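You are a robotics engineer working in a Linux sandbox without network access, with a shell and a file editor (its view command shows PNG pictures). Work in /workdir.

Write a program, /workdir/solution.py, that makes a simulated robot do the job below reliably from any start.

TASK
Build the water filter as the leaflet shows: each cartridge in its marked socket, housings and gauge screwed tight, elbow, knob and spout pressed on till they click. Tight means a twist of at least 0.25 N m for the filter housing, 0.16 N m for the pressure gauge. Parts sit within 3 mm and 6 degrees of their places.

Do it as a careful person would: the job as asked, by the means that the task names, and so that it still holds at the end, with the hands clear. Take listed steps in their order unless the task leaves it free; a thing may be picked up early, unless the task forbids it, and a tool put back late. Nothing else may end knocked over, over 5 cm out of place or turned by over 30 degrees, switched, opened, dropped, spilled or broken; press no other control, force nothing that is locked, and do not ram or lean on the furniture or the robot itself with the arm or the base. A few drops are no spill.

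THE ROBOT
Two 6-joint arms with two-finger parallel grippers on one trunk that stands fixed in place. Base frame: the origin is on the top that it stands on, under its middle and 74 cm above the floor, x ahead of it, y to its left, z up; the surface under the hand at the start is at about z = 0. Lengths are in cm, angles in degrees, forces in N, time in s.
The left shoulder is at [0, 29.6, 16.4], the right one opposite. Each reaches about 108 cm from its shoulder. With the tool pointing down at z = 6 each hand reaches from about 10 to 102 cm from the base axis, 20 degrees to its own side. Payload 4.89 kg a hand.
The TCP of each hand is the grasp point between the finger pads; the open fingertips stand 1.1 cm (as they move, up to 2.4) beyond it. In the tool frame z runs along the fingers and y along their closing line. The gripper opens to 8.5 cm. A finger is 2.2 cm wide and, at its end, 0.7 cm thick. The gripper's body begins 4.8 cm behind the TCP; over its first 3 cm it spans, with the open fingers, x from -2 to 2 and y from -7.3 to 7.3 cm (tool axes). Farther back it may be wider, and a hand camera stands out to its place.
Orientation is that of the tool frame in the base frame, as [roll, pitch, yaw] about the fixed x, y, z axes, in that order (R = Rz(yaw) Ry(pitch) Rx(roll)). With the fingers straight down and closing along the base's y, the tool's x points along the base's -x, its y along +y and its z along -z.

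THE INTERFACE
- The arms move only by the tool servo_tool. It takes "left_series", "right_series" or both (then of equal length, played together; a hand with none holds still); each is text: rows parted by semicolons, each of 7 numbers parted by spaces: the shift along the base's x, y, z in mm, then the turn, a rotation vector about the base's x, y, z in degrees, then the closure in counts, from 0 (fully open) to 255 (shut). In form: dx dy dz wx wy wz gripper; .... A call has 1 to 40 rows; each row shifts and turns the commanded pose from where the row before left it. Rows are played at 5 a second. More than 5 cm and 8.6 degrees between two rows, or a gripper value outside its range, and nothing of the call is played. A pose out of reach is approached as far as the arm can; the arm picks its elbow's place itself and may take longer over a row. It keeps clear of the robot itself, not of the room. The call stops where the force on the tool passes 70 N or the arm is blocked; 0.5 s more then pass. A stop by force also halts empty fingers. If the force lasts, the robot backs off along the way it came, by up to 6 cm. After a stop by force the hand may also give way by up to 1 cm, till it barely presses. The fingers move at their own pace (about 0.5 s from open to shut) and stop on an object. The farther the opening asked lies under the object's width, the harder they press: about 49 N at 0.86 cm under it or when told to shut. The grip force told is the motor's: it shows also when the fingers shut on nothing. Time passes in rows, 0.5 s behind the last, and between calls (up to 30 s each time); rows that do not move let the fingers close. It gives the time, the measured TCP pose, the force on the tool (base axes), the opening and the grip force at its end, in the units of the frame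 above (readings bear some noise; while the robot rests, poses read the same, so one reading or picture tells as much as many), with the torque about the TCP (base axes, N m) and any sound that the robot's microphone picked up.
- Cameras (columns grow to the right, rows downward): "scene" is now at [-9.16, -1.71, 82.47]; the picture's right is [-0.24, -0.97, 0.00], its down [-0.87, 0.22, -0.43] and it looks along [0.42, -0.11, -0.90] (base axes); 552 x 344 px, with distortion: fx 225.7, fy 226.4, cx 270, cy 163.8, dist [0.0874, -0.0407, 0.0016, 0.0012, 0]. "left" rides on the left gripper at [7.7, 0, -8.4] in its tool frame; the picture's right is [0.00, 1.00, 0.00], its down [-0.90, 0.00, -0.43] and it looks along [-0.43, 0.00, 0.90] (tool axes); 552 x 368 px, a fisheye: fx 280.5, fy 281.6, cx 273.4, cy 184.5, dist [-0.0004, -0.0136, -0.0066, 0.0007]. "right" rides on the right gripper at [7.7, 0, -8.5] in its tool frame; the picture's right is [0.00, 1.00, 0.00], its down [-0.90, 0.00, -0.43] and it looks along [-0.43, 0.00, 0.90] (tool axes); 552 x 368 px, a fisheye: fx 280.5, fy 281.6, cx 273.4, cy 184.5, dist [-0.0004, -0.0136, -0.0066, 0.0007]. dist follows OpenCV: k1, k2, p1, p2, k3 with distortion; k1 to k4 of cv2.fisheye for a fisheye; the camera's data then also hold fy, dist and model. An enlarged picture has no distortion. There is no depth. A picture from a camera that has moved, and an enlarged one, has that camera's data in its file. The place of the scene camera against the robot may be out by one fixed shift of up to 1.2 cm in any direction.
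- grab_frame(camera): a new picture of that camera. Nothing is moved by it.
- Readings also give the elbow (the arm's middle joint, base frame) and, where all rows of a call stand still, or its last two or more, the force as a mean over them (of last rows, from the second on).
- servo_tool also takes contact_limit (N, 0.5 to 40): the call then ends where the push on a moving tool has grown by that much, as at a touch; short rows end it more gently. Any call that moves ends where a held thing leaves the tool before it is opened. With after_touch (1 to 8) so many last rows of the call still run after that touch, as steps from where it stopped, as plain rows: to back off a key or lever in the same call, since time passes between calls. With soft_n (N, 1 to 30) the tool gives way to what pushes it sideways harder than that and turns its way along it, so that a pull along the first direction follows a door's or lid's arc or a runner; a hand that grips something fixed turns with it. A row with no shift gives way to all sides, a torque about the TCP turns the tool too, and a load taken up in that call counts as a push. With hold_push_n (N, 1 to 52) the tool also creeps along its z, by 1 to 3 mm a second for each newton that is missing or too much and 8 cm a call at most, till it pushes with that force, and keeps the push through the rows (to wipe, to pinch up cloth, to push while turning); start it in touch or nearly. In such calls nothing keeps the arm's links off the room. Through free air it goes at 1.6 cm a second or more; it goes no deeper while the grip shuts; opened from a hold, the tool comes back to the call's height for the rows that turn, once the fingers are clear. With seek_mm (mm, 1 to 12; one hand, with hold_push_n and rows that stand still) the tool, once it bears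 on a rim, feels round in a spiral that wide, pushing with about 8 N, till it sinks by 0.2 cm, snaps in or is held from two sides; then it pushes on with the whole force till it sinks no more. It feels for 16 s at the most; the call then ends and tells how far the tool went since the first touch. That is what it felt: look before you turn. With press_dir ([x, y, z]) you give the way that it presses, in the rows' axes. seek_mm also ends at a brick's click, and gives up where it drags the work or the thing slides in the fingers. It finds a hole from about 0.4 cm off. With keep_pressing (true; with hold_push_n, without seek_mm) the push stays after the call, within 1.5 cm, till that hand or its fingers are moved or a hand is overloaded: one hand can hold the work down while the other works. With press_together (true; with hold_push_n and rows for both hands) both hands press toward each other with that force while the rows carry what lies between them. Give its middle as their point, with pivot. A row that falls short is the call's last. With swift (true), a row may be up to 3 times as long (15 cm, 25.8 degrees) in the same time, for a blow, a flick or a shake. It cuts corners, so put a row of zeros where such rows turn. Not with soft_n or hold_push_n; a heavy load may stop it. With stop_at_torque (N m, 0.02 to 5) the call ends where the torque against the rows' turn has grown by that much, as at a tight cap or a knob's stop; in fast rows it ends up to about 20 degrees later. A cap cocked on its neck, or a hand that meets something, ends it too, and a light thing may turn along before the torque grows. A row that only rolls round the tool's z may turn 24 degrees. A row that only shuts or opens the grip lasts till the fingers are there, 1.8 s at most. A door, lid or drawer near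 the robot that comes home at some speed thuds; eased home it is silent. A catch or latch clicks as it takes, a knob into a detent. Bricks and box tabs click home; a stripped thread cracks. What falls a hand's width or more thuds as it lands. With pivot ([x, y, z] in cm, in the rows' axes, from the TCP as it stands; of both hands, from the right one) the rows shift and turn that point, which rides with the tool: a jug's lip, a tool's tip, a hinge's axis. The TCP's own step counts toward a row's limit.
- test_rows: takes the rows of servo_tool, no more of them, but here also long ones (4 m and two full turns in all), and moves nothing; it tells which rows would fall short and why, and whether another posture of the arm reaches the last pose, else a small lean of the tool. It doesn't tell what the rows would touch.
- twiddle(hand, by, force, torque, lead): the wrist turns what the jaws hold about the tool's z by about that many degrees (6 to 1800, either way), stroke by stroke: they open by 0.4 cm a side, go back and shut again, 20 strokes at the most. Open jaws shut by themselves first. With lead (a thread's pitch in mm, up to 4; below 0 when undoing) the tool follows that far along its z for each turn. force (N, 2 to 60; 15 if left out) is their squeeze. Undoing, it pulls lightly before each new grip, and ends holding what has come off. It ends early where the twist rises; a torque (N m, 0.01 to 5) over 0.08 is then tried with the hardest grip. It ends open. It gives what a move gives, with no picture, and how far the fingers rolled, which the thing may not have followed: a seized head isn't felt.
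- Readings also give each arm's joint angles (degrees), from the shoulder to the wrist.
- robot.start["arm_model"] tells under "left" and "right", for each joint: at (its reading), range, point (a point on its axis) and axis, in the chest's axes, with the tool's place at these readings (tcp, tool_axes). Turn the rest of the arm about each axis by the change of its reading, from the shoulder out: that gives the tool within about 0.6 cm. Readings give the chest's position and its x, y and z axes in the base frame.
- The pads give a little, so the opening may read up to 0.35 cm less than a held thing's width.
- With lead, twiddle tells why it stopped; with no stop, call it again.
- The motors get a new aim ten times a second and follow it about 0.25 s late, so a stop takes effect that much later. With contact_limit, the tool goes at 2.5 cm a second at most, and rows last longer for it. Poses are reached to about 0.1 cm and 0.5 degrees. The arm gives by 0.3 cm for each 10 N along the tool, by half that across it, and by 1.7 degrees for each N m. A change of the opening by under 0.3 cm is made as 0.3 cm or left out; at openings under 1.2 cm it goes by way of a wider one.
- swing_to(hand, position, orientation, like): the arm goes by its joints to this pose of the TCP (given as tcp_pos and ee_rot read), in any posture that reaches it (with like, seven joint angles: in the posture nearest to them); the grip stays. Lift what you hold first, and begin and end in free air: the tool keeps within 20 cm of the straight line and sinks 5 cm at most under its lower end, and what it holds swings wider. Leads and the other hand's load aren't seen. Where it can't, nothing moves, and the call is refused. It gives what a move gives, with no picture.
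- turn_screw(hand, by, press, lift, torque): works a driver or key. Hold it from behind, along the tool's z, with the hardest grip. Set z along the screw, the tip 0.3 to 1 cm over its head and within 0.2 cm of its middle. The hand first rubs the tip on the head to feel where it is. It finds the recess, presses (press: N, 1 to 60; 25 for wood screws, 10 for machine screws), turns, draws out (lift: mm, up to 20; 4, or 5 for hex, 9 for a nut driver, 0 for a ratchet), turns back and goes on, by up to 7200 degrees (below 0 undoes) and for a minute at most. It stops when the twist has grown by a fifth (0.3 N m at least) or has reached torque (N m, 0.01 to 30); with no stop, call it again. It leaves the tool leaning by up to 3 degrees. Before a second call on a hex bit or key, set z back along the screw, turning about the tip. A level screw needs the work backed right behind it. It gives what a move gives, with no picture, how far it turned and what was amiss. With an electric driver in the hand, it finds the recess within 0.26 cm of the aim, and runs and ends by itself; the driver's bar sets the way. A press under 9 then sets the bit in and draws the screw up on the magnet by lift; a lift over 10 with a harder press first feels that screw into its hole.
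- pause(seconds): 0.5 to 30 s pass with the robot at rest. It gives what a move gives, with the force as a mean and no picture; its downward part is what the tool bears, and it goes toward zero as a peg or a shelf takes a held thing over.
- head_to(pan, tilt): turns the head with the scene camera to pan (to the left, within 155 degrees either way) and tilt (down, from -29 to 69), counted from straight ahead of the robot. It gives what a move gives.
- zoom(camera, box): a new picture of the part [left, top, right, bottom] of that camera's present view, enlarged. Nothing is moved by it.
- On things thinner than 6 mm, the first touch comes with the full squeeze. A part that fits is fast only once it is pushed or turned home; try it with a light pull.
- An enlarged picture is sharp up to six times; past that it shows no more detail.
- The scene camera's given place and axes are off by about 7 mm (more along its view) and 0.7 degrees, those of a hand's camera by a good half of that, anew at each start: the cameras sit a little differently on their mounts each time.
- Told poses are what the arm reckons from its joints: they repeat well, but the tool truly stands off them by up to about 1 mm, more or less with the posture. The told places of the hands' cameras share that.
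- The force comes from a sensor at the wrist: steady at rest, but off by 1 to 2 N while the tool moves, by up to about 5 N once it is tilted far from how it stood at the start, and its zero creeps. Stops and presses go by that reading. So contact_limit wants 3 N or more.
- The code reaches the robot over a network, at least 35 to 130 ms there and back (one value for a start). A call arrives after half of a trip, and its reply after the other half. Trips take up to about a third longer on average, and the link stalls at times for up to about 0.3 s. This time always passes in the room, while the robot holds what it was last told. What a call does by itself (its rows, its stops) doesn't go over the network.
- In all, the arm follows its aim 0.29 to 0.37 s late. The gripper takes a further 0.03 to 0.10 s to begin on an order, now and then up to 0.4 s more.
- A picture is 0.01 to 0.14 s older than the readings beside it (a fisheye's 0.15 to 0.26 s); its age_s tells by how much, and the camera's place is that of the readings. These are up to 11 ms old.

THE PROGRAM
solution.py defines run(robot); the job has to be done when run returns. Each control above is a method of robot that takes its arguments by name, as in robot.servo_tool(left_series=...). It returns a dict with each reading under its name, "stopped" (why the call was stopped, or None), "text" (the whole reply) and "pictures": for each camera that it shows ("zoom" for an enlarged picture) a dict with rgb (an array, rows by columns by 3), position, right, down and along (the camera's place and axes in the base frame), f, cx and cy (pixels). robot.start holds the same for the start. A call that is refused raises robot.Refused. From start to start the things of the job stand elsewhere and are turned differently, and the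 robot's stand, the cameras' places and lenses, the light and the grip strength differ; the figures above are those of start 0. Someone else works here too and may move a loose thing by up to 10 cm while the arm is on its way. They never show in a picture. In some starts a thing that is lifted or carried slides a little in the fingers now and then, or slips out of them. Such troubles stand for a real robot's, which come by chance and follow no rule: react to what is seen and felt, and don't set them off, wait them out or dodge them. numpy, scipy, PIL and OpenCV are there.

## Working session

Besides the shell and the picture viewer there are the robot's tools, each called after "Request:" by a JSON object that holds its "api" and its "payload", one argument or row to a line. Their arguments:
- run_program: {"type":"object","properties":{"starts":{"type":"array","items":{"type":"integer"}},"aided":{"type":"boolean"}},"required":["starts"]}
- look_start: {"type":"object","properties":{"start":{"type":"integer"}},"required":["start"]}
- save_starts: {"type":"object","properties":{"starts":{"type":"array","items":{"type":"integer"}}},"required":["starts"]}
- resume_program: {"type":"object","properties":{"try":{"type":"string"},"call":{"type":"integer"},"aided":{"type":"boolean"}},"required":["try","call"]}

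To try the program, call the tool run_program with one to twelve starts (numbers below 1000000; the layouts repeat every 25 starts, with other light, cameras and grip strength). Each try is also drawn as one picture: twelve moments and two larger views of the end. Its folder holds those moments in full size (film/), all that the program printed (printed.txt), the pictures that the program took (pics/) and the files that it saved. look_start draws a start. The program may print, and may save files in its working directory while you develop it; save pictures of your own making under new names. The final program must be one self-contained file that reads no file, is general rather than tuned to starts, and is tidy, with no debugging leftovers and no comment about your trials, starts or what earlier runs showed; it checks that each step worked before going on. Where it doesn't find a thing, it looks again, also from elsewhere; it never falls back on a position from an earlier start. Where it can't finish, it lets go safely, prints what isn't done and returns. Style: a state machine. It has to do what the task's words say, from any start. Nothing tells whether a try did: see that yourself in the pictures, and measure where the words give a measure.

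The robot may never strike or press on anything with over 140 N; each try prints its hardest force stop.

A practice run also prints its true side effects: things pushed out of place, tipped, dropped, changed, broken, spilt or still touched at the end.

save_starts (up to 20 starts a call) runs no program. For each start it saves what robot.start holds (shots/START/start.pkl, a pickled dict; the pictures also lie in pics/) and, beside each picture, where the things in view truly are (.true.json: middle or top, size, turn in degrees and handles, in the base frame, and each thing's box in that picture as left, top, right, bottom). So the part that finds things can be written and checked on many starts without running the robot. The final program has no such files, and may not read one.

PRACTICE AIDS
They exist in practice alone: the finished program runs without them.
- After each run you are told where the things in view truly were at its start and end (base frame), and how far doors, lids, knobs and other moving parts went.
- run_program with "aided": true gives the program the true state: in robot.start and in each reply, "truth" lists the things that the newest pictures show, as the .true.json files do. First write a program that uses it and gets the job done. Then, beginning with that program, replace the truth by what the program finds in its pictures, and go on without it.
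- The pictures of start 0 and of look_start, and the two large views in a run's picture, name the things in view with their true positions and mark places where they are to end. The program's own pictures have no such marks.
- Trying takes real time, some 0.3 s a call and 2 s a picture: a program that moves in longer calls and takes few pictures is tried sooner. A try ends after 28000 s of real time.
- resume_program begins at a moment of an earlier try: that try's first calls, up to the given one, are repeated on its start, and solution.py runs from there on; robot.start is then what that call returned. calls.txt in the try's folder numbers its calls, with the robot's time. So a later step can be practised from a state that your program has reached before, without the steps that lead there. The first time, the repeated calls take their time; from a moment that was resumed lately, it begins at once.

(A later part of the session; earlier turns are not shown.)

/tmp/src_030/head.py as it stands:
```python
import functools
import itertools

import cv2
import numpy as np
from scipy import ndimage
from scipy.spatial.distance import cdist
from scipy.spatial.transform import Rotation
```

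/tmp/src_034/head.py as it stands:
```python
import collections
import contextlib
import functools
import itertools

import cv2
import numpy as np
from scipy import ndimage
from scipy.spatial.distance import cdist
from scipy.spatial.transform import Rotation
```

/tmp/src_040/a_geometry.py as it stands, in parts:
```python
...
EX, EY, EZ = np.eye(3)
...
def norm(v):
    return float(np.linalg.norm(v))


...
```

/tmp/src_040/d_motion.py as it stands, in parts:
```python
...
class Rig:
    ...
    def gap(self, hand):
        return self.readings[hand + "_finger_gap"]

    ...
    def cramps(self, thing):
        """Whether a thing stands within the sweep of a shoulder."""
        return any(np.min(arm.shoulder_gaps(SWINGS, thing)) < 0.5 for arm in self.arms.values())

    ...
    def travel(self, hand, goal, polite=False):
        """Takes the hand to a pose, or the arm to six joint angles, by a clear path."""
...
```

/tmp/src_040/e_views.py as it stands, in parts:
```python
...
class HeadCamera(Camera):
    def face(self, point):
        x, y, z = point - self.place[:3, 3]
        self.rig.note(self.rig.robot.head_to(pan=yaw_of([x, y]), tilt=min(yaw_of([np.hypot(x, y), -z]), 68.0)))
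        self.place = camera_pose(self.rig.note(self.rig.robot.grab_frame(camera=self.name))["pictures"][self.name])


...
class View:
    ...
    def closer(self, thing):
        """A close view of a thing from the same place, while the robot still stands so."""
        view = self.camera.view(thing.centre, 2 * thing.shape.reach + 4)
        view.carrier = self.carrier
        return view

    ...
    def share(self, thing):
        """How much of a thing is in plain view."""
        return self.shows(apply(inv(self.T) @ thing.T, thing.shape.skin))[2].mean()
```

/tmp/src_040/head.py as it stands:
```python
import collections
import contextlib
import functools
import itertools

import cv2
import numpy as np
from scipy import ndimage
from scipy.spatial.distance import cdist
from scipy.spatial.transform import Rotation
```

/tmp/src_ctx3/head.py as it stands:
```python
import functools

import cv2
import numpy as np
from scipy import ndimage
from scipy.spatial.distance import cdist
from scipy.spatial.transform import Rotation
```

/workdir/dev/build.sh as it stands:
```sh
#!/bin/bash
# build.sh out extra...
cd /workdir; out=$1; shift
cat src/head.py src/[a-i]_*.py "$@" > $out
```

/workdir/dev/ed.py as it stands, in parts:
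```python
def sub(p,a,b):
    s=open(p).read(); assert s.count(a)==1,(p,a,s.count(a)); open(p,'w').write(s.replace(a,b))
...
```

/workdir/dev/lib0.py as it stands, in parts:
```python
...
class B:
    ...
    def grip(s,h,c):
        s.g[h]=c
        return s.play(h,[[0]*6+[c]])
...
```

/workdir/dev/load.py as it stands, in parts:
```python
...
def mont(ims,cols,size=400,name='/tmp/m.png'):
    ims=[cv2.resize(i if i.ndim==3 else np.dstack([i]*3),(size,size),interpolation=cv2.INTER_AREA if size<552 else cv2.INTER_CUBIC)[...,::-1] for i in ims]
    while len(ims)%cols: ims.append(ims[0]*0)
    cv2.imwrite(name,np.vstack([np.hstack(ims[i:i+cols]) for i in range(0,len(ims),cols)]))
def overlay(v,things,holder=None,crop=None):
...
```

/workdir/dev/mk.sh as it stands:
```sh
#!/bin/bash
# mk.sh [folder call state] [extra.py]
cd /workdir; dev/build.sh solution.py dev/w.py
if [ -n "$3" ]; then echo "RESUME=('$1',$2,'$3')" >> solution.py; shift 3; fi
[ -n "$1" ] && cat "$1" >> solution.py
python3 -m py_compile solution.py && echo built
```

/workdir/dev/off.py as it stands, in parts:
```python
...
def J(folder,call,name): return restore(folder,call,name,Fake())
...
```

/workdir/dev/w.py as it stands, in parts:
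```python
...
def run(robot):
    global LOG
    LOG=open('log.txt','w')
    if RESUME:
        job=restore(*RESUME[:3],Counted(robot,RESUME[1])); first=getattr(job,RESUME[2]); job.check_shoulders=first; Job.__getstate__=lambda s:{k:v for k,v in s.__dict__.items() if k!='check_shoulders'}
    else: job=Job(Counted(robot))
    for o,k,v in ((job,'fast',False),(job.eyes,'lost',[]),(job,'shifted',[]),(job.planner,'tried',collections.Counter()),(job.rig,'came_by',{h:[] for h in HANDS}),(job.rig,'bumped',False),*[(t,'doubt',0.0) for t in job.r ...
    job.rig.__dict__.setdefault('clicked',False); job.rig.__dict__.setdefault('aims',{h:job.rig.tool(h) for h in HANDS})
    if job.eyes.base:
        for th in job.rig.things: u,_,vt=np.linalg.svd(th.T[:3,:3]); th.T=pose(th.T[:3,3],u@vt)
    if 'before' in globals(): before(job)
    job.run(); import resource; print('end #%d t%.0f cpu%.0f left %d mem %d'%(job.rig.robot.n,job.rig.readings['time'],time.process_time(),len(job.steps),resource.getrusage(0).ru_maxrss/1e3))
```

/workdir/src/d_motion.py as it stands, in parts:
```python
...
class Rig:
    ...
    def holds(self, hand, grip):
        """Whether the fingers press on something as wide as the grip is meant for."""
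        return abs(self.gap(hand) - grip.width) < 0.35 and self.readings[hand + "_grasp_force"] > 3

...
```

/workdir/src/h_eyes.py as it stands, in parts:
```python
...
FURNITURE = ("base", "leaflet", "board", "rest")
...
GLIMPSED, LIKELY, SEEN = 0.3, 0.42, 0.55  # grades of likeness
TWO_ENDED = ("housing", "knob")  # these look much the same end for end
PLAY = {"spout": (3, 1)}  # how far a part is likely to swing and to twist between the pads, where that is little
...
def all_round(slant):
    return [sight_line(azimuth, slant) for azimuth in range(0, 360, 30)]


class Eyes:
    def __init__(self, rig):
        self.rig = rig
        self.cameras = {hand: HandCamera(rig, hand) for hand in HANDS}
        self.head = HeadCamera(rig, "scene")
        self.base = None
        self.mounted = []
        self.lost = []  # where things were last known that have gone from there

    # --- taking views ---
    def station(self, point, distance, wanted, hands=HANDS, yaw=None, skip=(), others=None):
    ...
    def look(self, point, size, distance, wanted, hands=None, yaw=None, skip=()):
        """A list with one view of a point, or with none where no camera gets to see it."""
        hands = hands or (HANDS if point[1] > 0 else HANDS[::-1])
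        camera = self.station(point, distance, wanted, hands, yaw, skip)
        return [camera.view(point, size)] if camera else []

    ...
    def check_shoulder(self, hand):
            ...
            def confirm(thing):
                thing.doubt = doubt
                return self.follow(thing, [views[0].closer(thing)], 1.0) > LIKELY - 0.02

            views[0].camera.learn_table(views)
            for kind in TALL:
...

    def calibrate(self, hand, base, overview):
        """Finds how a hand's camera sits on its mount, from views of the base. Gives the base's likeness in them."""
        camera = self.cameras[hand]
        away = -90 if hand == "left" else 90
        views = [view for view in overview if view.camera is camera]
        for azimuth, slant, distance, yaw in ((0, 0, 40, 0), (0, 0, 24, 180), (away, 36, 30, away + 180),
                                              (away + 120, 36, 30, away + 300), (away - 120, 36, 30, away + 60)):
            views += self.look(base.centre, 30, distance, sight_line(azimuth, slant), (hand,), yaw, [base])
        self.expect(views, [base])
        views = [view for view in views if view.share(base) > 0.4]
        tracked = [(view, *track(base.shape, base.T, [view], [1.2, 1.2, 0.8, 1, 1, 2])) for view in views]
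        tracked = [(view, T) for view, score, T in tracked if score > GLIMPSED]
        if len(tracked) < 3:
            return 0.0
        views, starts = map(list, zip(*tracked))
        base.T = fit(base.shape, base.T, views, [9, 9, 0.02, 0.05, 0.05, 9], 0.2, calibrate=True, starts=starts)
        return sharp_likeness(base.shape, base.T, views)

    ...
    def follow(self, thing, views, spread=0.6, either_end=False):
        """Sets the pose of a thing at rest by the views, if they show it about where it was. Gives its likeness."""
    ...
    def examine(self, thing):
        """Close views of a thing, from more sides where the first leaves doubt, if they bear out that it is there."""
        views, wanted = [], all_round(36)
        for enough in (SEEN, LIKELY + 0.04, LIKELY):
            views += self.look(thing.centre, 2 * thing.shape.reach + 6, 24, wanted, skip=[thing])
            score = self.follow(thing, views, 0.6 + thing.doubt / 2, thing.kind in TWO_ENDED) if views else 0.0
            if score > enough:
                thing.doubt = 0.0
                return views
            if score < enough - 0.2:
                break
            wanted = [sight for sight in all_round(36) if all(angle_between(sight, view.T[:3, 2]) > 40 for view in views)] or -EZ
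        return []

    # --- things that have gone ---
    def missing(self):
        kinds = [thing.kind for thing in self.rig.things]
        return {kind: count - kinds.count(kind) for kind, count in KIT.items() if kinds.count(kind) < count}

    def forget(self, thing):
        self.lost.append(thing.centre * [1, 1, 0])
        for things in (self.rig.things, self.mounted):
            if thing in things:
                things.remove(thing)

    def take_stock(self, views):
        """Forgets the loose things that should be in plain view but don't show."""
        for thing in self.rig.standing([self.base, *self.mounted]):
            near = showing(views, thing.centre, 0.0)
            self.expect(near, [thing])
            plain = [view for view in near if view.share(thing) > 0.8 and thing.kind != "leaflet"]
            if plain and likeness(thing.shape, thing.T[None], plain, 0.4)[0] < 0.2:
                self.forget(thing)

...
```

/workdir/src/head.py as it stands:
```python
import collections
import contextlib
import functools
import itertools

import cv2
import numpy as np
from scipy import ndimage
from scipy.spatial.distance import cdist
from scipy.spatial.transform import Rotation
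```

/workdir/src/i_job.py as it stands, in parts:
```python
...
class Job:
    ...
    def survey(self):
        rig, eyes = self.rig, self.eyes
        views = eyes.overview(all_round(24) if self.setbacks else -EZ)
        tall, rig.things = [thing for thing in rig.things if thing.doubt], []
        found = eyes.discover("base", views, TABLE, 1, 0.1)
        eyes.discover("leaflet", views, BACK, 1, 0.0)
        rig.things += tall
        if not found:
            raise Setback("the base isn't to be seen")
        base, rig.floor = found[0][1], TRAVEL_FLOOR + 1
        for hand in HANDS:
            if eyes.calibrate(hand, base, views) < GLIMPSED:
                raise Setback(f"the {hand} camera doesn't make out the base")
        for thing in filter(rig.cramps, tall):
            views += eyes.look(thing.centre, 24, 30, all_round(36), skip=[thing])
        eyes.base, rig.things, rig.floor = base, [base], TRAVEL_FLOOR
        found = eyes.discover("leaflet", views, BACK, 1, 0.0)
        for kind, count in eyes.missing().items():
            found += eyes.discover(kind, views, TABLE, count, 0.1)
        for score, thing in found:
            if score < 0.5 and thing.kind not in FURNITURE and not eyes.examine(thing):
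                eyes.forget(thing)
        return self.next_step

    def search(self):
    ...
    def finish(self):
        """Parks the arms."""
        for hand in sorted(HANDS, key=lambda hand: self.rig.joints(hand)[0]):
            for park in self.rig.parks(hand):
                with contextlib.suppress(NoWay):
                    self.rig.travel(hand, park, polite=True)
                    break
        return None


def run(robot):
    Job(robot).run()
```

```bash
cd /workdir; cat src/g_grips.py; cat dev/off.py | head -40; cat dev/ed.py
```

```text
# ----------------------------------------------------------------------------
# The steps of the leaflet, the ways to hold each part, and the choice among them
# ----------------------------------------------------------------------------
class Step:
    """A part, its place on the base, the heights of its foot there and how it is made fast.

    From the rim on it may meet the base; below entered it is in its seat; at home it is all the way down."""

    def __init__(self, kind, spot, rim, entered, home, fastening, yaw=0.0, tight=None):
        self.kind, self.spot, self.rim, self.entered, self.home = kind, spot, rim, entered, home
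        self.fastening, self.yaw, self.tight = fastening, yaw, tight

    def seat(self, base, height):
        return base.T @ twist([*self.spot, height, 0, 0, self.yaw])

    def top(self, base):
        """The part's highest point when it is home."""
        x, z = TOPS[self.kind]
        return apply(self.seat(base, self.home), [x, 0, z])


STEPS = [
    *[Step("gasket", collar, 4.5, 4.7, 3.0, "strip down") for collar in COLLARS],
    *[Step(kind, collar, 4.5, 4.15, 3.0, "press") for kind, collar in zip(CARTRIDGES, COLLARS)],
    *[Step("housing", collar, 4.5, 4.42, 3.47, "screw", tight=0.25) for collar in COLLARS],
    Step("strainer", PORT_IN, 4.5, 4.2, 3.0, "press"),
    Step("elbow", PORT_IN, 5.6, 5.5, 4.5, "click", yaw=180.0),
    Step("gauge", PORT_BAR, 4.65, 4.45, 3.6, "screw", tight=0.16),
    Step("knob", PORT_TAP, 5.0, 4.95, 3.8, "click"),
    Step("spout", PORT_OUT, 5.3, 5.2, 3.9, "click"),
]

# For each way of coming at a part: its width there, the height of the hold on it, and how far the fingertips pass that.
HOLDS = {
    "gasket": {"top": (0.67, 0.25, 0.2)},
    **{kind: {"top": (3.6, 9.0, 1.5), "side": (3.5, 4.5, 1.2)} for kind in CARTRIDGES},
    "housing": {"top": (5.74, 9.2, 0.9), "side": (5.75, 4.5, 1.3), "foot": (5.9, 0.7, 1.3)},
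    "strainer": {"top": (1.2, 2.2, 0.5), "side": (1.2, 0.0, 0.3), "ends": (2.6, 1.3, 0.3)},
    "elbow": {"top": (2.0, 2.1, 0.6), "side": (2.0, -0.1, 0.45), "foot": (2.0, 0.5, 0.5), "ends": (3.0, 1.5, 0.45),
              "arm": (1.5, 2.1, 0.4), "span": (3.62, 2.1, 0.3)},
    "gauge": {"top": (3.8, 2.0, 0.7), "side": (3.8, 1.3, 1.2), "foot": (3.8, 1.6, 0.6)},
    "knob": {"top": (2.8, 2.0, 0.8), "side": (2.8, 1.4, 0.8), "foot": (2.8, 1.7, 0.5)},
    "spout": {"top": (0.86, 6.4, 0.85), "side": (1.8, 1.2, 0.5), "neck": (0.86, 5.4, 0.3)},
}
OFF_AXIS = {("gasket", "top"): (0, 2.6), ("elbow", "top"): (0.4, 0), ("elbow", "arm"): (2.2, 0), ("elbow", "span"): (0.81, 0)}
WAYS = {"top": [(-EZ, EY)], "foot": [(EZ, EX)],  # the fingers' direction and their closing line
        **dict.fromkeys(("side", "neck", "span"), [(EY, EX), (-EY, EX)]),
        **dict.fromkeys(("ends", "arm"), [(EY, EZ), (-EY, EZ)])}
LEANS = (0, 12, -12, 22, -22, 32, -32, 45, -45)  # about the closing line
SKEWS = (0, 25, -25)  # about the upright; the shutting fingers turn a lying part square to themselves
HANDOVER_COST, ASIDE_COST = 40.0, 400.0
TIP_SLACK = 0.2  # so much short of a hold the fingertips may come down on the table
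STANDOFF = 8.0  # how far back each hand stands before and after a handover


class Grip:
    """A way to hold a part: T is the tool's pose in the part's frame."""

    def __init__(self, T, width, way, lean, skew):
        pinch = width < 0.7  # the limp gasket is pinched by its wall
        self.T, self.width, self.way, self.skew = T, width, way, skew
        self.cost = lean * lean / 25 + 100 * (pinch and lean != 0) + 60 * (way in ("neck", "span")) + 8 * abs(skew)
        self.opening = 1.6 if pinch else width + 1.6 + abs(skew) / 20
        self.squeeze = width - 0.32 if pinch else max(width - 1.0, 0.0)

    def points(self, gap):
        """The hand's balls in the part's frame, here and on its straight way in."""
        balls = hand_balls(round(gap, 1))
        spots = [apply(self.T, balls[:, :3] - back * EZ) for back in (0, 1, 2, 4)]
        return np.vstack(spots), np.tile(balls[:, 3], len(spots))


@functools.lru_cache(maxsize=None)
def grips(kind):
    """The ways to hold a kind of part in which the hand doesn't run into it, the plainest first."""
    found = []
    for way, (width, height, depth) in HOLDS[kind].items():
        point = np.array([*OFF_AXIS.get((kind, way), (0, 0)), height])
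        skews = (0,) if SHAPES[kind].round or way in ("top", "foot") else SKEWS
        for (fingers, closing), sign, lean, skew in itertools.product(WAYS[way], (1, -1), LEANS, skews):
            closing = rot(skew * fingers) @ closing
            R = rot(lean * closing)
            z, tip = R @ fingers, point + depth * R @ fingers
            corner = kind == "gasket" and lean != 0  # only the pads' lower corners get down to it
            if corner:
                tip = point + depth * fingers + 0.22 / np.tan(np.radians(lean)) * EX - 1.1 * np.sign(lean) * R[:, 0]
            grip = Grip(frame(tip - fingertip(width) * z, z, sign * closing), 0.5 if corner else width, way, lean, skew)
            spots, radii = grip.points(grip.opening)
            if abs(lean) < 40 if kind == "gasket" else (SHAPES[kind].distance(spots) > radii - 0.1).all():
                found.append(grip)
    return sorted(found, key=lambda grip: grip.cost)


def hands_fit(given, taken):
    """Whether one hand can take a part by one grip while the other holds it by another, and the other can then leave."""
    for still, moving in ((given, taken), (taken, given)):
        spots, radii = moving.points(moving.opening)
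        if (hand_shape(round(still.width, 1)).distance(apply(inv(still.T), spots)) < radii + 0.1).any():
            return False
    return angle_between(given.T[:3, 2], taken.T[:3, 2]) > 60


def spins(shape):
    """The turns about its axis that leave a part the same."""
    return np.array([twist([0, 0, 0, 0, 0, yaw]) for yaw in range(0, 360, 15 if shape.round else 360)])


class Planner:
    def __init__(self, rig):
        self.rig = rig
        self.tried = collections.Counter()  # how often each hand has tried each grip in this step

    def costs(self, hand, poses, away, gap, skip=()):
        """How awkward each pose of the hand is, with the straight way out of it; inf where it can't be."""
        rig, arm = self.rig, self.rig.arms[hand]
        Q = arm.solve(poses)
        cost = np.maximum(np.abs(Q[:, 5]) - 120, 0) / 3 + np.abs(Q[:, 4] - 90) / 10 + np.abs(Q[:, 2] - 100) / 6
        cost, away = np.nan_to_num(cost, nan=np.inf), np.broadcast_to(away, (len(poses), 3))
        for distance, least, ample in ((0.5, 0.25, 1.2), (0, 0, 0), (4, 0.3, 1.5), (10, 0.5, 2.5)):
            live = np.flatnonzero(np.isfinite(cost))
            there = arm.solve(moved(poses[live], distance * away[live]))
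            room = rig.room(hand, there, gap, None, skip, -TIP_SLACK, other=rig.parks(OTHER[hand])[-1])
            cost[live] += np.where(room > least, 30 * np.maximum(ample - room.clip(0), 0), np.inf)
        return cost

    def mount(self, hand, thing, T, gap, step, base):
        """The cost of mounting a part that the hand holds at T in the part's frame, and the best spin for it."""
        turns = spins(thing.shape)
        height = (step.rim if step.fastening == "strip down" else step.home) + 0.4
        cost = self.costs(hand, step.seat(base, height) @ turns @ T, EZ, gap, [thing])
        if step.fastening == "screw":
            cost = cost + np.minimum(np.roll(cost, 3), 200) / 2
        return cost.min(), turns[cost.argmin()]

    def pick(self, thing, step=None, base=None):
        """The hand, the grip and the part's pose to take it by, and whether that leads on to the step's seat."""
        @functools.lru_cache(maxsize=None)
        def mounting(hand, grip):
            return self.mount(hand, thing, grip.T, grip.opening, step, base)[0] if grip.way == "top" else np.inf

        def onward(hand, grip):
            cost = min(mounting(hand, grip), ASIDE_COST)
            for taken in grips(thing.kind):
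                if HANDOVER_COST + taken.cost < cost and taken.way == "top" and hands_fit(grip, taken):
                    cost = min(cost, HANDOVER_COST + taken.cost + mounting(OTHER[hand], taken))
            return cost

        best, choice = np.inf, None
        level = thing.shape.round and thing.T[2, 2] ** 2 < 0.5
        parts = (frame(thing.T[:3, 3], thing.T[:3, 2], EZ) if level else thing.T) @ spins(thing.shape)
        for grip, hand in itertools.product(grips(thing.kind), HANDS):
            poses = parts @ grip.T
            slant = np.degrees(np.arccos(np.clip(-poses[:, 2, 2], -1, 1)))
            cost = grip.cost + slant / 2 + 150 * np.abs(poses[:, 2, 1]) + self.rig.short_of(hand, thing.T) / 8
            cost += 10 * self.tried[hand, grip] ** 2
            rest = 0.0 if step and not grip.skew else ASIDE_COST
            live = np.flatnonzero((slant < 50) & (cost + rest < best))
            if len(live):
                cost = cost[live] + self.costs(hand, poses[live], -poses[live, :3, 2], grip.opening, [thing])
                if cost.min() + rest < best:
                    rest = rest or onward(hand, grip)
                    if cost.min() + rest < best:
                        best, choice = cost.min() + rest, (hand, grip, parts[live[cost.argmin()]], rest < ASIDE_COST)
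        return choice

    def drag(self, thing):
        """For a lying part: the hand, its opening and pose with the fingertips astride the part, and a shift into the open."""
        if "side" not in HOLDS[thing.kind] or thing.T[2, 2] ** 2 > 0.5:
            return None
        width, height, _ = HOLDS[thing.kind]["side"]
        gap, hold = 0.7 * width, frame(apply(thing.T, [0, 0, height]), -EZ, np.cross(thing.T[:3, 2], EZ))
        turns = np.array(list(itertools.product((0, 12, -12, 24, -24), (0, 20, -20), (0, 180))))
        poses = np.array([hold @ twist([0, 0, 0, roll, lean, 0]) @ twist([0, 0, -0.36 * width - fingertip(gap), 0, 0, spin])
                          for roll, lean, spin in turns])
        shifts = np.array([6 * heading(azimuth) for azimuth in range(0, 360, 20)])
        skins = apply(thing.T, thing.shape.skin) + np.linspace(0, 1, 5)[:, None, None, None] * shifts[:, None]
        free = np.array([self.rig.room_for(skin, 0.0, [thing], floor=-9) for skin in skins])
        gains = np.minimum(free[-1], 4) - np.linalg.norm(thing.centre + shifts - [34, 0, 0], axis=1) / 20
        for k in np.argsort(-gains):
            if free[1:, k].min() > free[0, k] - 0.1 and free[-1, k] > free[0, k] + 1:
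                for hand in sorted(HANDS, key=lambda hand: self.rig.short_of(hand, thing.T)):
                    costs = np.abs(turns) @ [1, 0.5, 0] + sum(
                        self.costs(hand, moved(poses, share * shifts[k]), -poses[:, :3, 2], gap, [thing]) for share in (0, 0.5, 1))
                    if costs.min() < np.inf:
                        return hand, gap, poses[costs.argmin()], shifts[k]
        return None

    def open_spots(self, near, skip):
        """Spots in the middle of the table, how far the next thing is from each, and how far they are from a point."""
        spots = np.mgrid[16:53:4, -40:41:4, 1:2].reshape(3, -1).T.astype(float)
        free = np.min([thing.distance(spots) for thing in (STAND, *self.rig.standing(skip))], 0)
        return spots - EZ, free, np.linalg.norm((spots - near)[:, :2], axis=1)

    def meeting(self, giver, given, step, base):
        """The other hand's grip and the part's pose for a handover: low over open table, both hands leaning down."""
        rig, taker = self.rig, OTHER[giver]
        thing, in_hand = rig.load[giver]
        options = [(taken.cost + self.mount(taker, thing, taken.T, taken.opening, step, base)[0], k, taken)
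                   for k, taken in enumerate(grips(thing.kind)) if taken.way == "top" and hands_fit(given, taken)]
        spots, free, far = self.open_spots(np.array([32.0, 0, 0]), [thing])
        spot_costs = far / 3 + 2 * np.maximum(12 - free, 0) + 2 * np.maximum(14 - base.distance(spots), 0)
        for cost, _, taken in sorted(options):
            if cost == np.inf:
                break
            u, v = given.T[:3, 2], taken.T[:3, 2]
            local = frame(thing.shape.centre, unit(u + v) if norm(u + v) > 0.3 else given.T[:3, 1], u - v)
            toward = 90 if giver == "right" else -90
            ways = list(itertools.product((18, 23, 30), range(-60, 61, 20), (0, -20, 20)))
            turns = np.array([frame(z * EZ, -EZ, heading(toward + yaw)) @ twist([0, 0, 0, tip, 0, 0]) for z, yaw, tip in ways])
            parts = moved(turns @ inv(local), spots[:, None]).reshape(-1, 4, 4)
            mine, theirs = rig.arms[giver].solve(parts @ inv(in_hand)), rig.arms[taker].solve(parts @ taken.T)
            costs = (spot_costs[:, None] + np.abs(ways) @ [1.5, 0.1, 0.3]).ravel()
            costs += 2 * rig.random.random(len(costs))
            for Q in (mine, theirs):
                costs += np.maximum(np.abs(Q[:, 5]) - 150, 0) + np.maximum(np.abs(Q[:, 4] - 90) - 50, 0)
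            order = np.argsort(costs)[:np.isfinite(costs).sum()]
            for batch in np.array_split(order, len(order) // 100 + 1)[:40]:
                for (hand, held), back in itertools.product(((giver, inv(in_hand)), (taker, taken.T)), (0, STANDOFF)):
                    Q = rig.arms[hand].solve(parts[batch] @ held @ pose(-back * EZ))
                    room = rig.room(hand, Q, floor=rig.floor, other=rig.parks(OTHER[hand])[-1])
                    batch, Q = batch[room > TRAVEL_ROOM + 0.5], Q[room > TRAVEL_ROOM + 0.5]
                    if len(batch):
                        batch = batch[rig.arm_margin(hand, Q, (theirs if hand == giver else mine)[batch]) > 1.0]
                if len(batch):
                    return taken, parts[batch[0]]
        return None

    def resting_place(self, hand, gap):
        """A pose for the held part on open table, out of the shoulders' way; if it can be, one in which it rests."""
        rig = self.rig
        thing, in_hand = rig.load[hand]
        spots, free, far = self.open_spots(np.array([34.0, 0, 0]), [thing])
        roots = np.min([np.linalg.norm((spots - arm.root * arm.mirror)[:, :2], axis=1) for arm in rig.arms.values()], 0)
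        costs = far / 2 + 6 * np.maximum(thing.shape.reach + 5 - free, 0) + 1000 * ((roots < 26) | (free < thing.shape.reach))
        best = np.argsort(costs)[:30]
        as_held = turned(thing.T, rotvec(rot_between(rig.tool(hand)[:3, 2], -EZ)))
        for T in (rested(thing.kind, as_held, []), as_held):
            turns = np.array([on_origin(thing.shape, rot(yaw * EZ) @ T[:3, :3]) for yaw in range(0, 360, 45)])
            parts = moved(turns, spots[best, None]).reshape(-1, 4, 4)
            total = np.repeat(costs[best], 8) + self.costs(hand, moved(parts, 0.2 * EZ) @ inv(in_hand), EZ, gap, [thing])
            if total.min() < 1000:
                return parts[total.argmin()]
        raise Setback(f"there is no place to put down the {thing.kind}")

    def upright(self, point, gap, hands, skip):
        """A hand and its costs for standing straight over a point at each of 24 yaws."""
        poses = np.array([pose(point, rot(yaw * EZ) @ FLIP) for yaw in range(0, 360, 15)])
        for hand in hands:
            costs = self.costs(hand, poses, EZ, gap, skip)
            if costs.min() < np.inf:
                return hand, poses, costs
        raise Setback("neither hand can stand over the part")
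import sys,glob
for f in ['/workdir/src/head.py']+sorted(glob.glob('/workdir/src/[a-i]_*.py'))+['/workdir/dev/w.py']: exec(compile(open(f).read(),f,'exec'))
LOG=sys.stdout
class Fake:
    n=0; Refused=KeyError
    def __init__(s): s.start=pickle.load(open('/workdir/shots/13/start.pkl','rb'))
def snapshot(*a): pass
def J(folder,call,name): return restore(folder,call,name,Fake())
src=open('/workdir/dev/load.py').read(); exec(src[src.index('def mont'):src.index('def table_colour')])
def sub(p,a,b):
    s=open(p).read(); assert s.count(a)==1,(p,a,s.count(a)); open(p,'w').write(s.replace(a,b))
def span(p,a,b,new):
    s=open(p).read(); i=s.index(a); j=s.index(b,i) if b else len(s); open(p,'w').write(s[:i]+new+s[j:])
A,B,P,C,M,V,F,G,H,J=['/workdir/src/'+x for x in 'a_geometry.py b_shapes.py b_z_parts.py c_arms.py d_motion.py e_views.py f_match.py g_grips.py h_eyes.py i_job.py'.split()]
W='/workdir/dev/w.py'
```

```bash
cd /workdir; cat src/e_views.py; ls runs/042_start102 | head -20; grep -E '^ +#(6[0-9]|7[0-3]) ' runs/042_start102/log.txt | cut -c1-150
```

```text
# ----------------------------------------------------------------------------
# Seeing: the hands' cameras and their enlarged pictures
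# ----------------------------------------------------------------------------
def sight_line(azimuth, slant):
    """A direction that leans by so many degrees from straight down."""
    return heading(azimuth) * np.sin(np.radians(slant)) - EZ * np.cos(np.radians(slant))


SIGHTS = np.array([-EZ] + [sight_line(azimuth, slant) for slant in (12, 24, 36, 48, 62) for azimuth in range(0, 360, 30)])


def camera_pose(picture):
    return frame(picture["position"], picture["along"], picture["down"])


class Camera:
    """A camera. Its error is the correction of its told place, in the frame of what carries it."""

    def __init__(self, rig, name):
        self.rig, self.name = rig, name
        self.lens = rig.robot.start["pictures"][name]
        self.place = inv(self.carrier()) @ camera_pose(self.lens)
        self.error = np.eye(4)
        self.table = np.zeros(4)  # how the table looks to it

    def carrier(self):
        return np.eye(4)

    def view(self, point, size):
        """An enlarged picture of a square of this size round a point."""
        x, y, z = local = apply(inv(self.carrier() @ self.error @ self.place), point)
        lens, off_axis = self.lens, np.arctan2(np.hypot(x, y), z)
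        height, width = lens["rgb"].shape[:2]
        middle = np.array([lens["cx"], lens["cy"]]) + lens["f"] * off_axis * unit([x, y])
        half = min(max(lens["f"] * np.arctan(size / 2 / norm(local)), 40), height / 2 - 1)
        middle = np.clip(middle, half, [width - half, height - half])
        box = [int(v) for v in (*(middle - half), *(middle - half + int(2 * half)))]
        return View(self.rig.note(self.rig.robot.zoom(camera=self.name, box=box))["pictures"]["zoom"], self)

    def learn_table(self, views):
        """Takes the look of the table from the views, of which it fills the most."""
        spots = np.mgrid[-4:60:2, -50:51:2, :1].reshape(3, -1).T
        looks = []
        for view in views:
            view.expect(self.rig.things)
            row, column, seen = view.shows(apply(inv(view.T), spots))
            looks.append(view.colours[row >> 1, column >> 1][seen])
        if sum(map(len, looks)) > 20:
            self.table = np.median(np.vstack(looks).astype(np.float32), 0)


class HeadCamera(Camera):
    def face(self, point):
        x, y, z = point - self.place[:3, 3]
        self.rig.note(self.rig.robot.head_to(pan=yaw_of([x, y]), tilt=min(yaw_of([np.hypot(x, y), -z]), 68.0)))
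        self.place = camera_pose(self.rig.note(self.rig.robot.grab_frame(camera=self.name))["pictures"][self.name])


class HandCamera(Camera):
    def __init__(self, rig, hand):
        super().__init__(rig, hand)
        raised = twist([0, 0, 0, -11, 0, 0]) @ inv(self.place)  # the fingers fill the picture's lower part
        self.aims = np.array([[frame((0, 0, 0), sight, heading(yaw)) @ raised for yaw in range(0, 360, 30)] for sight in SIGHTS])

    def carrier(self):
        return self.rig.tool(self.name)

    def vantage(self, point, distance, wanted, yaw=None, skip=(), others=None):
        """The cost and the joints of the best posture that shows a point from about a wanted side, or None.

        It keeps clear of the other arm at all the joints given as others."""
        rig, hand = self.rig, self.name
        others = [rig.aside(hand)] if others is None else others
        eyes = point - distance * SIGHTS
        Q = rig.arms[hand].solve(moved(self.aims, eyes[:, None]))
        cost = np.degrees(np.arccos(np.clip(SIGHTS @ unit(np.atleast_2d(wanted)).T, -1, 1))).min(1)
        line = point - np.linspace(3, distance, 30)[:, None] * SIGHTS[:, None]
        cost += 60 * (rig.room_for(line, 0.0, skip, floor=-9) < 0.8)
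        a, b, r = rig.arms[OTHER[hand]].links(others[0])
        for ends, radii in (((a[:13], b[:13]), r[:13]), (POLE[:2], POLE[2])):
            cost += 60 * (segment_gaps(eyes[:, None], line[:, :1], *ends) - radii < 1).any(1)
        cost = cost[:, None] + np.abs(Q - rig.joints(hand)).sum(-1) / 40
        if yaw is not None:
            cost += np.abs(wrap(np.arange(0, 360, 30) - yaw)) / 4
        order = np.argsort(cost, axis=None)[:np.isfinite(cost).sum()]
        for first in range(0, len(order), 24):
            batch = np.unravel_index(order[first:first + 24], cost.shape)
            a, b, r = rig.arms[hand].links(Q[batch])
            ends = eyes[batch[0], None] + 6 * SIGHTS[batch[0], None], line[batch[0], :1]
            good = (segment_gaps(*ends, a[:, :8], b[:, :8]) - r[:8] > 1.5).all(1)
            for other in others:
                good &= rig.room(hand, Q[batch], floor=rig.floor, other=other) > TRAVEL_ROOM + 0.5
            if good.any():
                return cost[batch][good.argmax()], Q[batch][good.argmax()]
        return None


class View:
    """A picture without distortion, and how the robot stood when it was taken."""

    def __init__(self, picture, camera):
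        rig = camera.rig
        self.camera, self.rgb = camera, picture["rgb"]
        self.f, self.middle = picture["f"], np.array([picture["cx"], picture["cy"]])
        self.tools = {hand: rig.tool(hand) for hand in HANDS}
        self.gaps = {hand: rig.gap(hand) for hand in HANDS}
        self.links = {hand: rig.arms[hand].links(rig.joints(hand)) for hand in HANDS}
        self.carrier = camera.carrier()
        self.told = inv(self.carrier) @ camera_pose(picture)

    def closer(self, thing):
        """A close view of a thing from the same place, while the robot still stands so."""
        view = self.camera.view(thing.centre, 2 * thing.shape.reach + 4)
        view.carrier = self.carrier
        return view

    @property
    def T(self):
        return self.carrier @ self.camera.error @ self.told

    @functools.lru_cache(maxsize=5)
    def logs(self):
        """The smoothed logarithm of the picture."""
        return cv2.GaussianBlur(np.log(self.rgb.astype(np.float32) + 20), (0, 0), 1.0)

    def colours(self):
        """The look of every other pixel, as in MATERIALS but not yet set against the table."""
        red, green, blue = cv2.GaussianBlur(self.logs(), (0, 0), 1.2).transpose(2, 0, 1)
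        busy = cv2.blur((self.edge_distance.min(0) == 0).astype(np.float32), (11, 11))
        looks = np.dstack([(red + green + blue) / 3, red - green, blue - green, busy])
        return cv2.resize(looks, None, fx=0.5, fy=0.5).astype(np.float16)

    def edge_distance(self):
        """For eight directions, how many pixels away the nearest edge of that direction is."""
        dx, dy = (cv2.Sobel(self.logs(), -1, *order) / 8 for order in ((1, 0), (0, 1)))
        strength = np.hypot(dx, dy)
        level = 4000 * np.clip(2.2 * np.median(strength.max(2)), 0.012, 0.02)
        edges = cv2.Canny(*[(4000 * d).astype(np.int16) for d in (dx, dy)], level, 1.6 * level, L2gradient=True) > 0
        dx, dy = (np.take_along_axis(d, strength.argmax(2)[..., None], 2)[..., 0] for d in (dx, dy))
        direction = np.arctan2(dx, -dy) * 8 / np.pi
        free = [~(edges & (np.abs((direction - k + 4) % 8 - 4) < 1.1)) for k in range(8)]
        return np.array([cv2.distanceTransform(f.astype(np.uint8), cv2.DIST_L2, 3).clip(0, 255) for f in free], np.uint8)

    def pixels(self, local):
        """Where points in the camera's frame show."""
        return local[..., :2] / np.maximum(local[..., 2:], 0.5) * self.f + self.middle

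    def rays(self, pixels):
        return unit(np.column_stack([(pixels - self.middle) / self.f, np.ones(len(pixels))])) @ self.T[:3, :3].T

    def expect(self, things):
        """Works out how far the camera sees in each direction before it meets the robot or one of these things."""
        eye, self.range = self.T[:3, 3], np.full((self.rgb.shape[0] // 4, self.rgb.shape[1] // 4), 999.0)
        rays = self.rays(np.mgrid[:self.range.shape[1], :self.range.shape[0]].T.reshape(-1, 2) * 4 + 1.5)
        depth = self.range.reshape(-1)
        solids = [(thing.shape, thing.T) for thing in (STAND, *things)]
        capsules = list(zip(*POLE))
        for hand in HANDS:
            solids.append((hand_shape(round(self.gaps[hand], 1)), self.tools[hand]))
            capsules += list(zip(*self.links[hand]))[:7 if hand == self.camera.name else 11]
        for a, b, radius in capsules:
            for centre in np.linspace(a, b, int(2 * norm(b - a) / radius) + 2) - eye:
                ahead = rays @ centre
                covered = (ahead > 0) & (centre @ centre - ahead ** 2 < (1.2 * radius + 0.4) ** 2)
                depth[covered] = np.minimum(depth[covered], norm(centre) - radius)
        for shape, T in solids:
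            centre = apply(T, shape.centre) - eye
            near = np.flatnonzero(centre @ centre - np.maximum(rays @ centre, 0) ** 2 < shape.reach ** 2)
            if len(near):
                depth[near] = np.minimum(depth[near], shape.cast(apply(inv(T), eye), rays[near] @ T[:3, :3])[0])
        self.range = np.pad(ndimage.minimum_filter(self.range, 3)[1:-1, 1:-1], 1)

    def shows(self, local):
        """The pixels (row, column) of points in the camera's frame, and whether they are in plain view."""
        u = self.pixels(local) + 0.5
        row, column = (u[..., k].clip(0, 4 * self.range.shape[1 - k] - 1).astype(int) for k in (1, 0))
        far = np.sqrt((local * local).sum(-1))
        return row, column, (far < self.range[row >> 2, column >> 2] + 0.9) & (local[..., 2] > 2)

    def share(self, thing):
        """How much of a thing is in plain view."""
        return self.shows(apply(inv(self.T) @ thing.T, thing.shape.skin))[2].mean()
calls.txt
film
film.png
log.txt
pics
printed.txt
solution.py
state_0_check_shoulders.pkl
state_1003_screw.pkl
state_106_locate.pkl
state_106_next_step.pkl
state_110_pick.pkl
state_1123_inspect.pkl
state_1127_tick_off.pkl
state_1128_locate.pkl
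state_1128_next_step.pkl
state_1130_pick.pkl
state_1141_carry.pkl
state_1143_aim.pkl
state_1160_insert.pkl
      #61 l n10 [30.34, 23.93, 17.83] [-135.9, -45.4, -154.5] F [-1.7, -0.7, -0.5] T [0.03, -0.1, 0.17] g 8.51 0.0 
      #63 l n2 [30.28, 23.92, 17.87] [-136.0, -45.3, -154.4] F [-1.9, -0.7, -0.6] T [0.01, -0.12, 0.18] g 8.51 0.0 
      #65 l n2 [30.36, 23.95, 17.88] [-136.0, -45.3, -154.3] F [-2.2, -0.4, -0.2] T [0.04, -0.14, 0.23] g 8.51 0.2 
      #67 l n9 [30.49, 54.98, 17.89] [-179.9, -50.6, -149.8] F [-2.1, -0.9, -0.9] T [0.07, -0.09, -0.01] g 8.51 0.1 
      #69 r n20 [34.12, -80.07, 38.01] [179.9, -0.1, 110.1] F [0.3, 0.3, -0.2] T [-0.03, 0.05, 0.01] g 8.51 0.0 
      #70 l n27 [3.29, -24.59, 18.37] [-179.9, 21.2, 90.1] F [-0.6, -0.6, -0.2] T [0.09, -0.1, 0.03] g 8.51 0.1 
      #72 l n34 [18.67, 68.65, 15.03] [159.5, 14.9, -95.6] F [-0.9, -0.7, -0.3] T [0.12, -0.09, -0.05] g 8.51 0.1 
```

```bash
cd /workdir; export OMP_NUM_THREADS=1 OPENBLAS_NUM_THREADS=1; cat > /tmp/a.py <<'E'
exec(open('/workdir/dev/off.py').read())
job=J('042_start102',73,'next_step')
print([v.call for v in job.recent])
j0=J('042_start102',20,'survey'); tall=[t for t in j0.rig.things]
print([(t.kind,t.centre,t.doubt,j0.rig.cramps(t)) for t in tall])
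vs=[v for v in job.recent if v.call>=66]+[v for v in j0.recent if v.call in (9,10)]
mont([overlay(v,tall) for v in vs],3)
print([v.call for v in vs])
E
python3 /tmp/a.py; sed -n 1,60p src/c_arms.py
```

```text
[23, 25, 27, 29, 31, 33, 35, 37, 39, 42, 44, 46, 48, 50, 52, 54, 56, 58, 60, 62, 64, 66, 68, 71, 73]
[('sediment', array([16.69, 46.87,  5.  ]), 1.0, True), ('carbon', array([-0.02, 32.44,  5.  ]), 2.5, True), ('sediment', array([ 11.49, -28.03,   4.69]), 2.5, True)]
[66, 68, 71, 73, 9, 10]
# ----------------------------------------------------------------------------
# The arms: kinematics, bodies and free paths
# ----------------------------------------------------------------------------
HANDS = ("left", "right")
OTHER = {"left": "right", "right": "left"}
JOINT_MARGIN = 2.5


class Arm:
    """One arm. Joints are arrays [..., 6]; the left arm is the mirror image of the right."""

    SHOULDER, UPPER, FORE, ELBOW_IN, WRIST_OUT, WRIST, TOOL = 13.8, 42.5, 39.2, 13.1, 12.7, 10.0, 24.2

    def __init__(self, hand, start):
        model = start["arm_model"][hand]
        chest = pose(start["chest position"], np.array(start["chest axes"]).T)
        self.mirror = np.array([1.0, 1.0 if hand == "right" else -1.0, 1.0])
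        self.root = apply(chest, model["point"][0]) * self.mirror
        self.low, self.high = np.delete(np.array(model["range"], float), 2, axis=0).T

    def chain(self, q):
        """Points and directions along the arm, and the tool's pose."""
        a = np.radians(np.asarray(q, float))[..., None]
        out = np.cos(a[..., 0, :]) * EX + np.sin(a[..., 0, :]) * EY
        side = np.cross(EZ, out)
        fore_angle = a[..., 1, :] + a[..., 2, :]
        pitch = fore_angle - a[..., 3, :]
        upper = np.sin(a[..., 1, :]) * out + np.cos(a[..., 1, :]) * EZ
        fore = np.sin(fore_angle) * out + np.cos(fore_angle) * EZ
        link = np.cos(pitch) * out - np.sin(pitch) * EZ
        z = np.sin(a[..., 4, :]) * np.cross(side, link) + np.cos(a[..., 4, :]) * side
        x = -np.cos(a[..., 5, :]) * link - np.sin(a[..., 5, :]) * np.cross(z, link)
        shoulder = self.root + self.SHOULDER * side
        elbow = shoulder + self.UPPER * upper
        wrist1 = elbow - self.ELBOW_IN * side + self.FORE * fore
        wrist2 = wrist1 + self.WRIST_OUT * side
        wrist3 = wrist2 + self.WRIST * link
        m = self.mirror
        T = np.zeros(z.shape[:-1] + (4, 4))
        T[..., :3, 0], T[..., :3, 2] = x * m, z * m
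        T[..., :3, 1], T[..., :3, 3], T[..., 3, 3] = np.cross(z * m, x * m), (wrist3 + self.TOOL * z) * m, 1
        return T, [v * m for v in (shoulder, elbow, wrist1, wrist2, wrist3, side, upper, fore, link, z)]

    def tool(self, q):
        return self.chain(q)[0]

    def solve(self, T):
        """Joints for tool poses [..., 4, 4] with the elbow up, NaN where there are none."""
        T = np.asarray(T)
        x, z = T[..., :3, 0] * self.mirror, T[..., :3, 2] * self.mirror
        wrist3 = T[..., :3, 3] * self.mirror - self.TOOL * z - self.root
        offset = self.SHOULDER - self.ELBOW_IN + self.WRIST_OUT
        with np.errstate(invalid="ignore"):
            q1 = np.arctan2(wrist3[..., 1], wrist3[..., 0]) - np.arcsin(offset / np.hypot(wrist3[..., 0], wrist3[..., 1]))
            out = np.cos(q1)[..., None] * EX + np.sin(q1)[..., None] * EY
            side = np.cross(EZ, out)
            q5 = np.arccos(np.clip((z * side).sum(-1), -1, 1))
            link = unit(np.cross(z, side))
            pitch = np.arctan2(-link[..., 2], (link * out).sum(-1))
            wrist2 = wrist3 - self.WRIST * link
```

View /tmp/m.png

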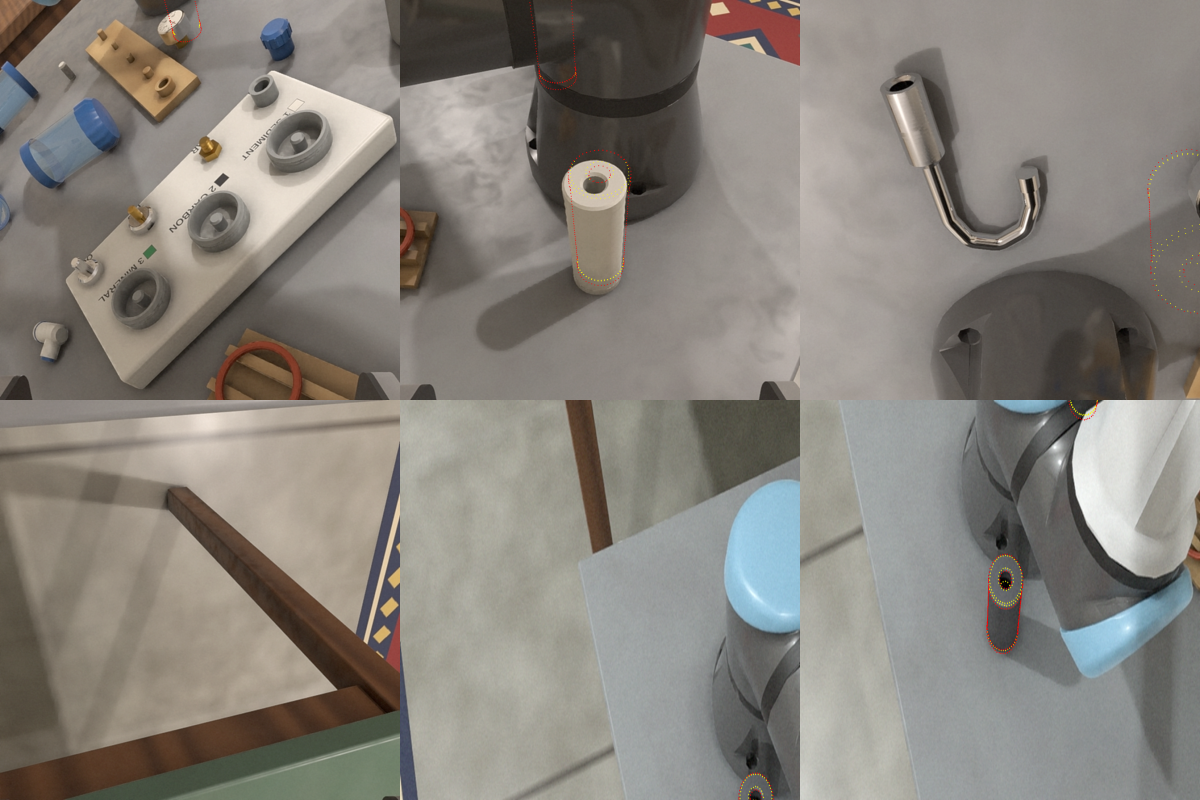

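```bash
cd /workdir; export OMP_NUM_THREADS=1 OPENBLAS_NUM_THREADS=1; cp -r src /tmp/src_042; cat > /tmp/e.py <<'E'
exec(open('/workdir/dev/ed.py').read())
sub(J,'''        for score, thing in found:
            if score < 0.5 and thing.kind not in FURNITURE and not eyes.examine(thing):
                eyes.forget(thing)
        return self.next_step
''','''        eyes.make_sure([thing for score, thing in found if score < 0.5 and thing.kind not in FURNITURE], tall)
        return self.next_step
''')
sub(H,'''    def calibrate(self, hand, base, overview):''','''    def make_sure(self, unsure, tall):
        """Looks closely at unsure finds. Tall things that only showed by the shoulders count where one of their kind is wanting."""
        things, wanting = self.rig.things, [*self.missing(), *[thing.kind for thing in unsure]]
        hidden = [thing for thing in tall if thing.kind in wanting and all(norm(thing.centre - other.centre) > 4 for other in things)]
        things += hidden
        for thing in unsure:
            if not self.examine(thing):
                self.forget(thing)
        for thing in hidden:
            things.remove(thing)
            if thing.kind in self.missing():
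                things.append(thing)

    def calibrate(self, hand, base, overview):''')
sub(H,'''        self.lost = []  # where things were last known that have gone from there
''','''        self.lost = []  # where things were last known that have gone from there
        self.refuted = []  # where a close look didn't bear out a thing
''')
sub(H,'''                thing.doubt = doubt
                return self.follow(thing, [views[0].closer(thing)], 1.0) > LIKELY - 0.02
''','''                thing.doubt = doubt
                score = self.follow(thing, [views[0].closer(thing)], 1.0)
                return score > (SEEN if any(norm(thing.centre - spot) < 4 for spot in self.refuted) else LIKELY - 0.02)
''')
sub(H,'''        views, wanted = [], all_round(36)
        for enough in (SEEN, LIKELY + 0.04, LIKELY):
            views += self.look(thing.centre, 2 * thing.shape.reach + 6, 24, wanted, skip=[thing])
            score = self.follow(thing, views, 0.6 + thing.doubt / 2, thing.kind in TWO_ENDED) if views else 0.0
            if score > enough:
''','''        views, wanted, two_ended = [], all_round(36), thing.kind in TWO_ENDED
        for enough in (SEEN, LIKELY + 0.04, LIKELY):
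            views += self.look(thing.centre, 2 * thing.shape.reach + 6, 24, wanted, skip=[thing])
            score = self.follow(thing, views, 0.6 + thing.doubt / 2, two_ended and len(views) > 1) if views else 0.0
            if score > enough and (len(views) > 1 or not two_ended or enough == LIKELY):
''')
sub(H,''' for view in views)] or -EZ
        return []
''',''' for view in views)] or -EZ
        self.refuted.append(thing.centre)
        return []
''')
sub(H,'''TWO_ENDED = ("housing", "knob")  # these look much the same end for end''','''TWO_ENDED = ("housing", "knob")  # these look much the same end for end, unless seen from two sides''')
sub(H,'''view.share(thing) > 0.8 and thing.kind != "leaflet"]''','''view.share(thing) > 0.8 and thing.kind != "leaflet" and not thing.doubt]''')
sub(J,'''        """Parks the arms."""
''','''        """Parks the arms, and turns the head back to the work."""
''')
sub(J,'''                    self.rig.travel(hand, park, polite=True)
                    break
        return None
''','''                    self.rig.travel(hand, park, polite=True)
                    break
        if self.eyes.base:
            self.eyes.head.face(self.eyes.base.centre)
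        return None
''')
sub(M,'''abs(self.gap(hand) - grip.width) < 0.35 and''','''abs(self.gap(hand) - grip.width) < 0.35 + abs(grip.skew) / 60 and''')
sub(W,'''(job.eyes,'lost',[]),''','''(job.eyes,'lost',[]),(job.eyes,'refuted',[]),''')
E
python3 /tmp/e.py && dev/mk.sh; awk 'length>135{print FILENAME": "FNR": "length}' src/*.py; awk '{if(length>m)m=length}END{print m}' src/*.py; cat dev/all.sh
```

```text
built
src/b_z_parts.py: 29: 139
139
#!/bin/bash
# all.sh layouts... : dry runs on two cores
cd /workdir; export OMP_NUM_THREADS=1 OPENBLAS_NUM_THREADS=1
printf '%s\n' "$@" | xargs -P 2 -n 1 python3 dev/dry.py
```

```bash
cd /workdir; timeout 570 dev/all.sh 2 9 22 0 6 15 2>&1 | cut -c1-200 | tail -20
```

```text
9 FAIL t630 cpu20 lack [] |gas Lt0|gas Rt0|gas Rt0|sed Lt0|car Lt0|min Lt0|hou  ['CRASH AttributeError("\'V\' object has no attribute \'T\'")[(\'run\', 27), (\'locate\', 106), (\'examine\', 202), (\'<
2 FAIL t662 cpu23 lack [] |gas Rt12 ASIDE|gas Lt32 ASIDE|gas Lt0|gas Rt0|gas Rt0|sed Lt0|car Rt0|min Lt0|hou  ['CRASH AttributeError("\'V\' object has no attribute \'T\'")[(\'run\', 27), (\'locate\', 
22 FAIL t609 cpu13 lack ['board', 'elbow', 'strainer'] |gas Rt0|gas Lt0|gas Lt0|sed Lt0|car Lt0|min Lt0|hou  ['CRASH AttributeError("\'V\' object has no attribute \'T\'")[(\'run\', 27), (\'locate\', 1
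0 FAIL t613 cpu14 lack [] |gas Rt0|gas Lt0|gas Lt0|sed Lt0|car Lt0|min Lt0|hou  ['CRASH AttributeError("\'V\' object has no attribute \'T\'")[(\'run\', 27), (\'locate\', 106), (\'examine\', 202), (\'<
6 FAIL t609 cpu12 lack ['board', 'knob', 'strainer'] |gas Lt0|gas Rt0|gas Rt0|sed Lt0|car Lt0|min Lt0|hou  ['CRASH AttributeError("\'V\' object has no attribute \'T\'")[(\'run\', 27), (\'locate\', 106
15 FAIL t631 cpu13 lack ['board'] |gas Rt0|gas Rt0|gas Lt0|sed Rt0|car Lt0|min Rt0|hou  ['CRASH AttributeError("\'V\' object has no attribute \'T\'")[(\'run\', 27), (\'locate\', 106), (\'examine\', 20
```

```bash
cd /workdir; grep -n "class V" -A8 dev/dry.py; grep -n "V(" dev/dry.py | cut -c1-220
```

```text
53:class V:
54-    def __init__(s,c): s.camera=c
55-    def closer(s,t): return s
56-    def expect(s,t): pass
57-    def share(s,t): return 1
58-Camera.view=lambda s,p,z: V(s); Camera.learn_table=lambda s,v: None; HeadCamera.face=lambda s,p: None
59-Eyes.follow=Eyes.weigh_up=Eyes.anchor=lambda s,*a,**k: 0.8
60-Eyes.seating=lambda s,*a,**k:(0.8,np.zeros(3))
61-def discover(s,kind,views,spots,count,least,confirm=None,tumbled=False):
58:Camera.view=lambda s,p,z: V(s); Camera.learn_table=lambda s,v: None; HeadCamera.face=lambda s,p: None
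```

```bash
cd /workdir; sed -i '54s/.*/    def __init__(s,c): s.camera=c; s.T=c.carrier()@c.place/' dev/dry.py; timeout 570 dev/all.sh $(seq 0 11) 2>&1 | cut -c1-60 | tail -20
```

```text
0 OK t1326 cpu39 lack []   
1 OK t1385 cpu76 lack [] gas Lt0 ASIDE gas Rt51 gas Lt51 hou
2 OK t1410 cpu50 lack [] gas Rt12 ASIDE gas Lt32 ASIDE  
3 OK t1341 cpu45 lack []   
4 OK t1377 cpu42 lack ['board']   
6 OK t1209 cpu34 lack ['board', 'knob', 'strainer']   
5 OK t1337 cpu45 lack ['board']   
8 OK t1370 cpu35 lack ['board']   
7 OK t1364 cpu48 lack ['board'] gas Lt0 ASIDE min Rt0 nowatc
9 OK t1399 cpu46 lack [] elb Re0 ASIDE  
10 OK t1381 cpu38 lack ['board']   
11 OK t1371 cpu55 lack [] gas Lt0 ASIDE  
```

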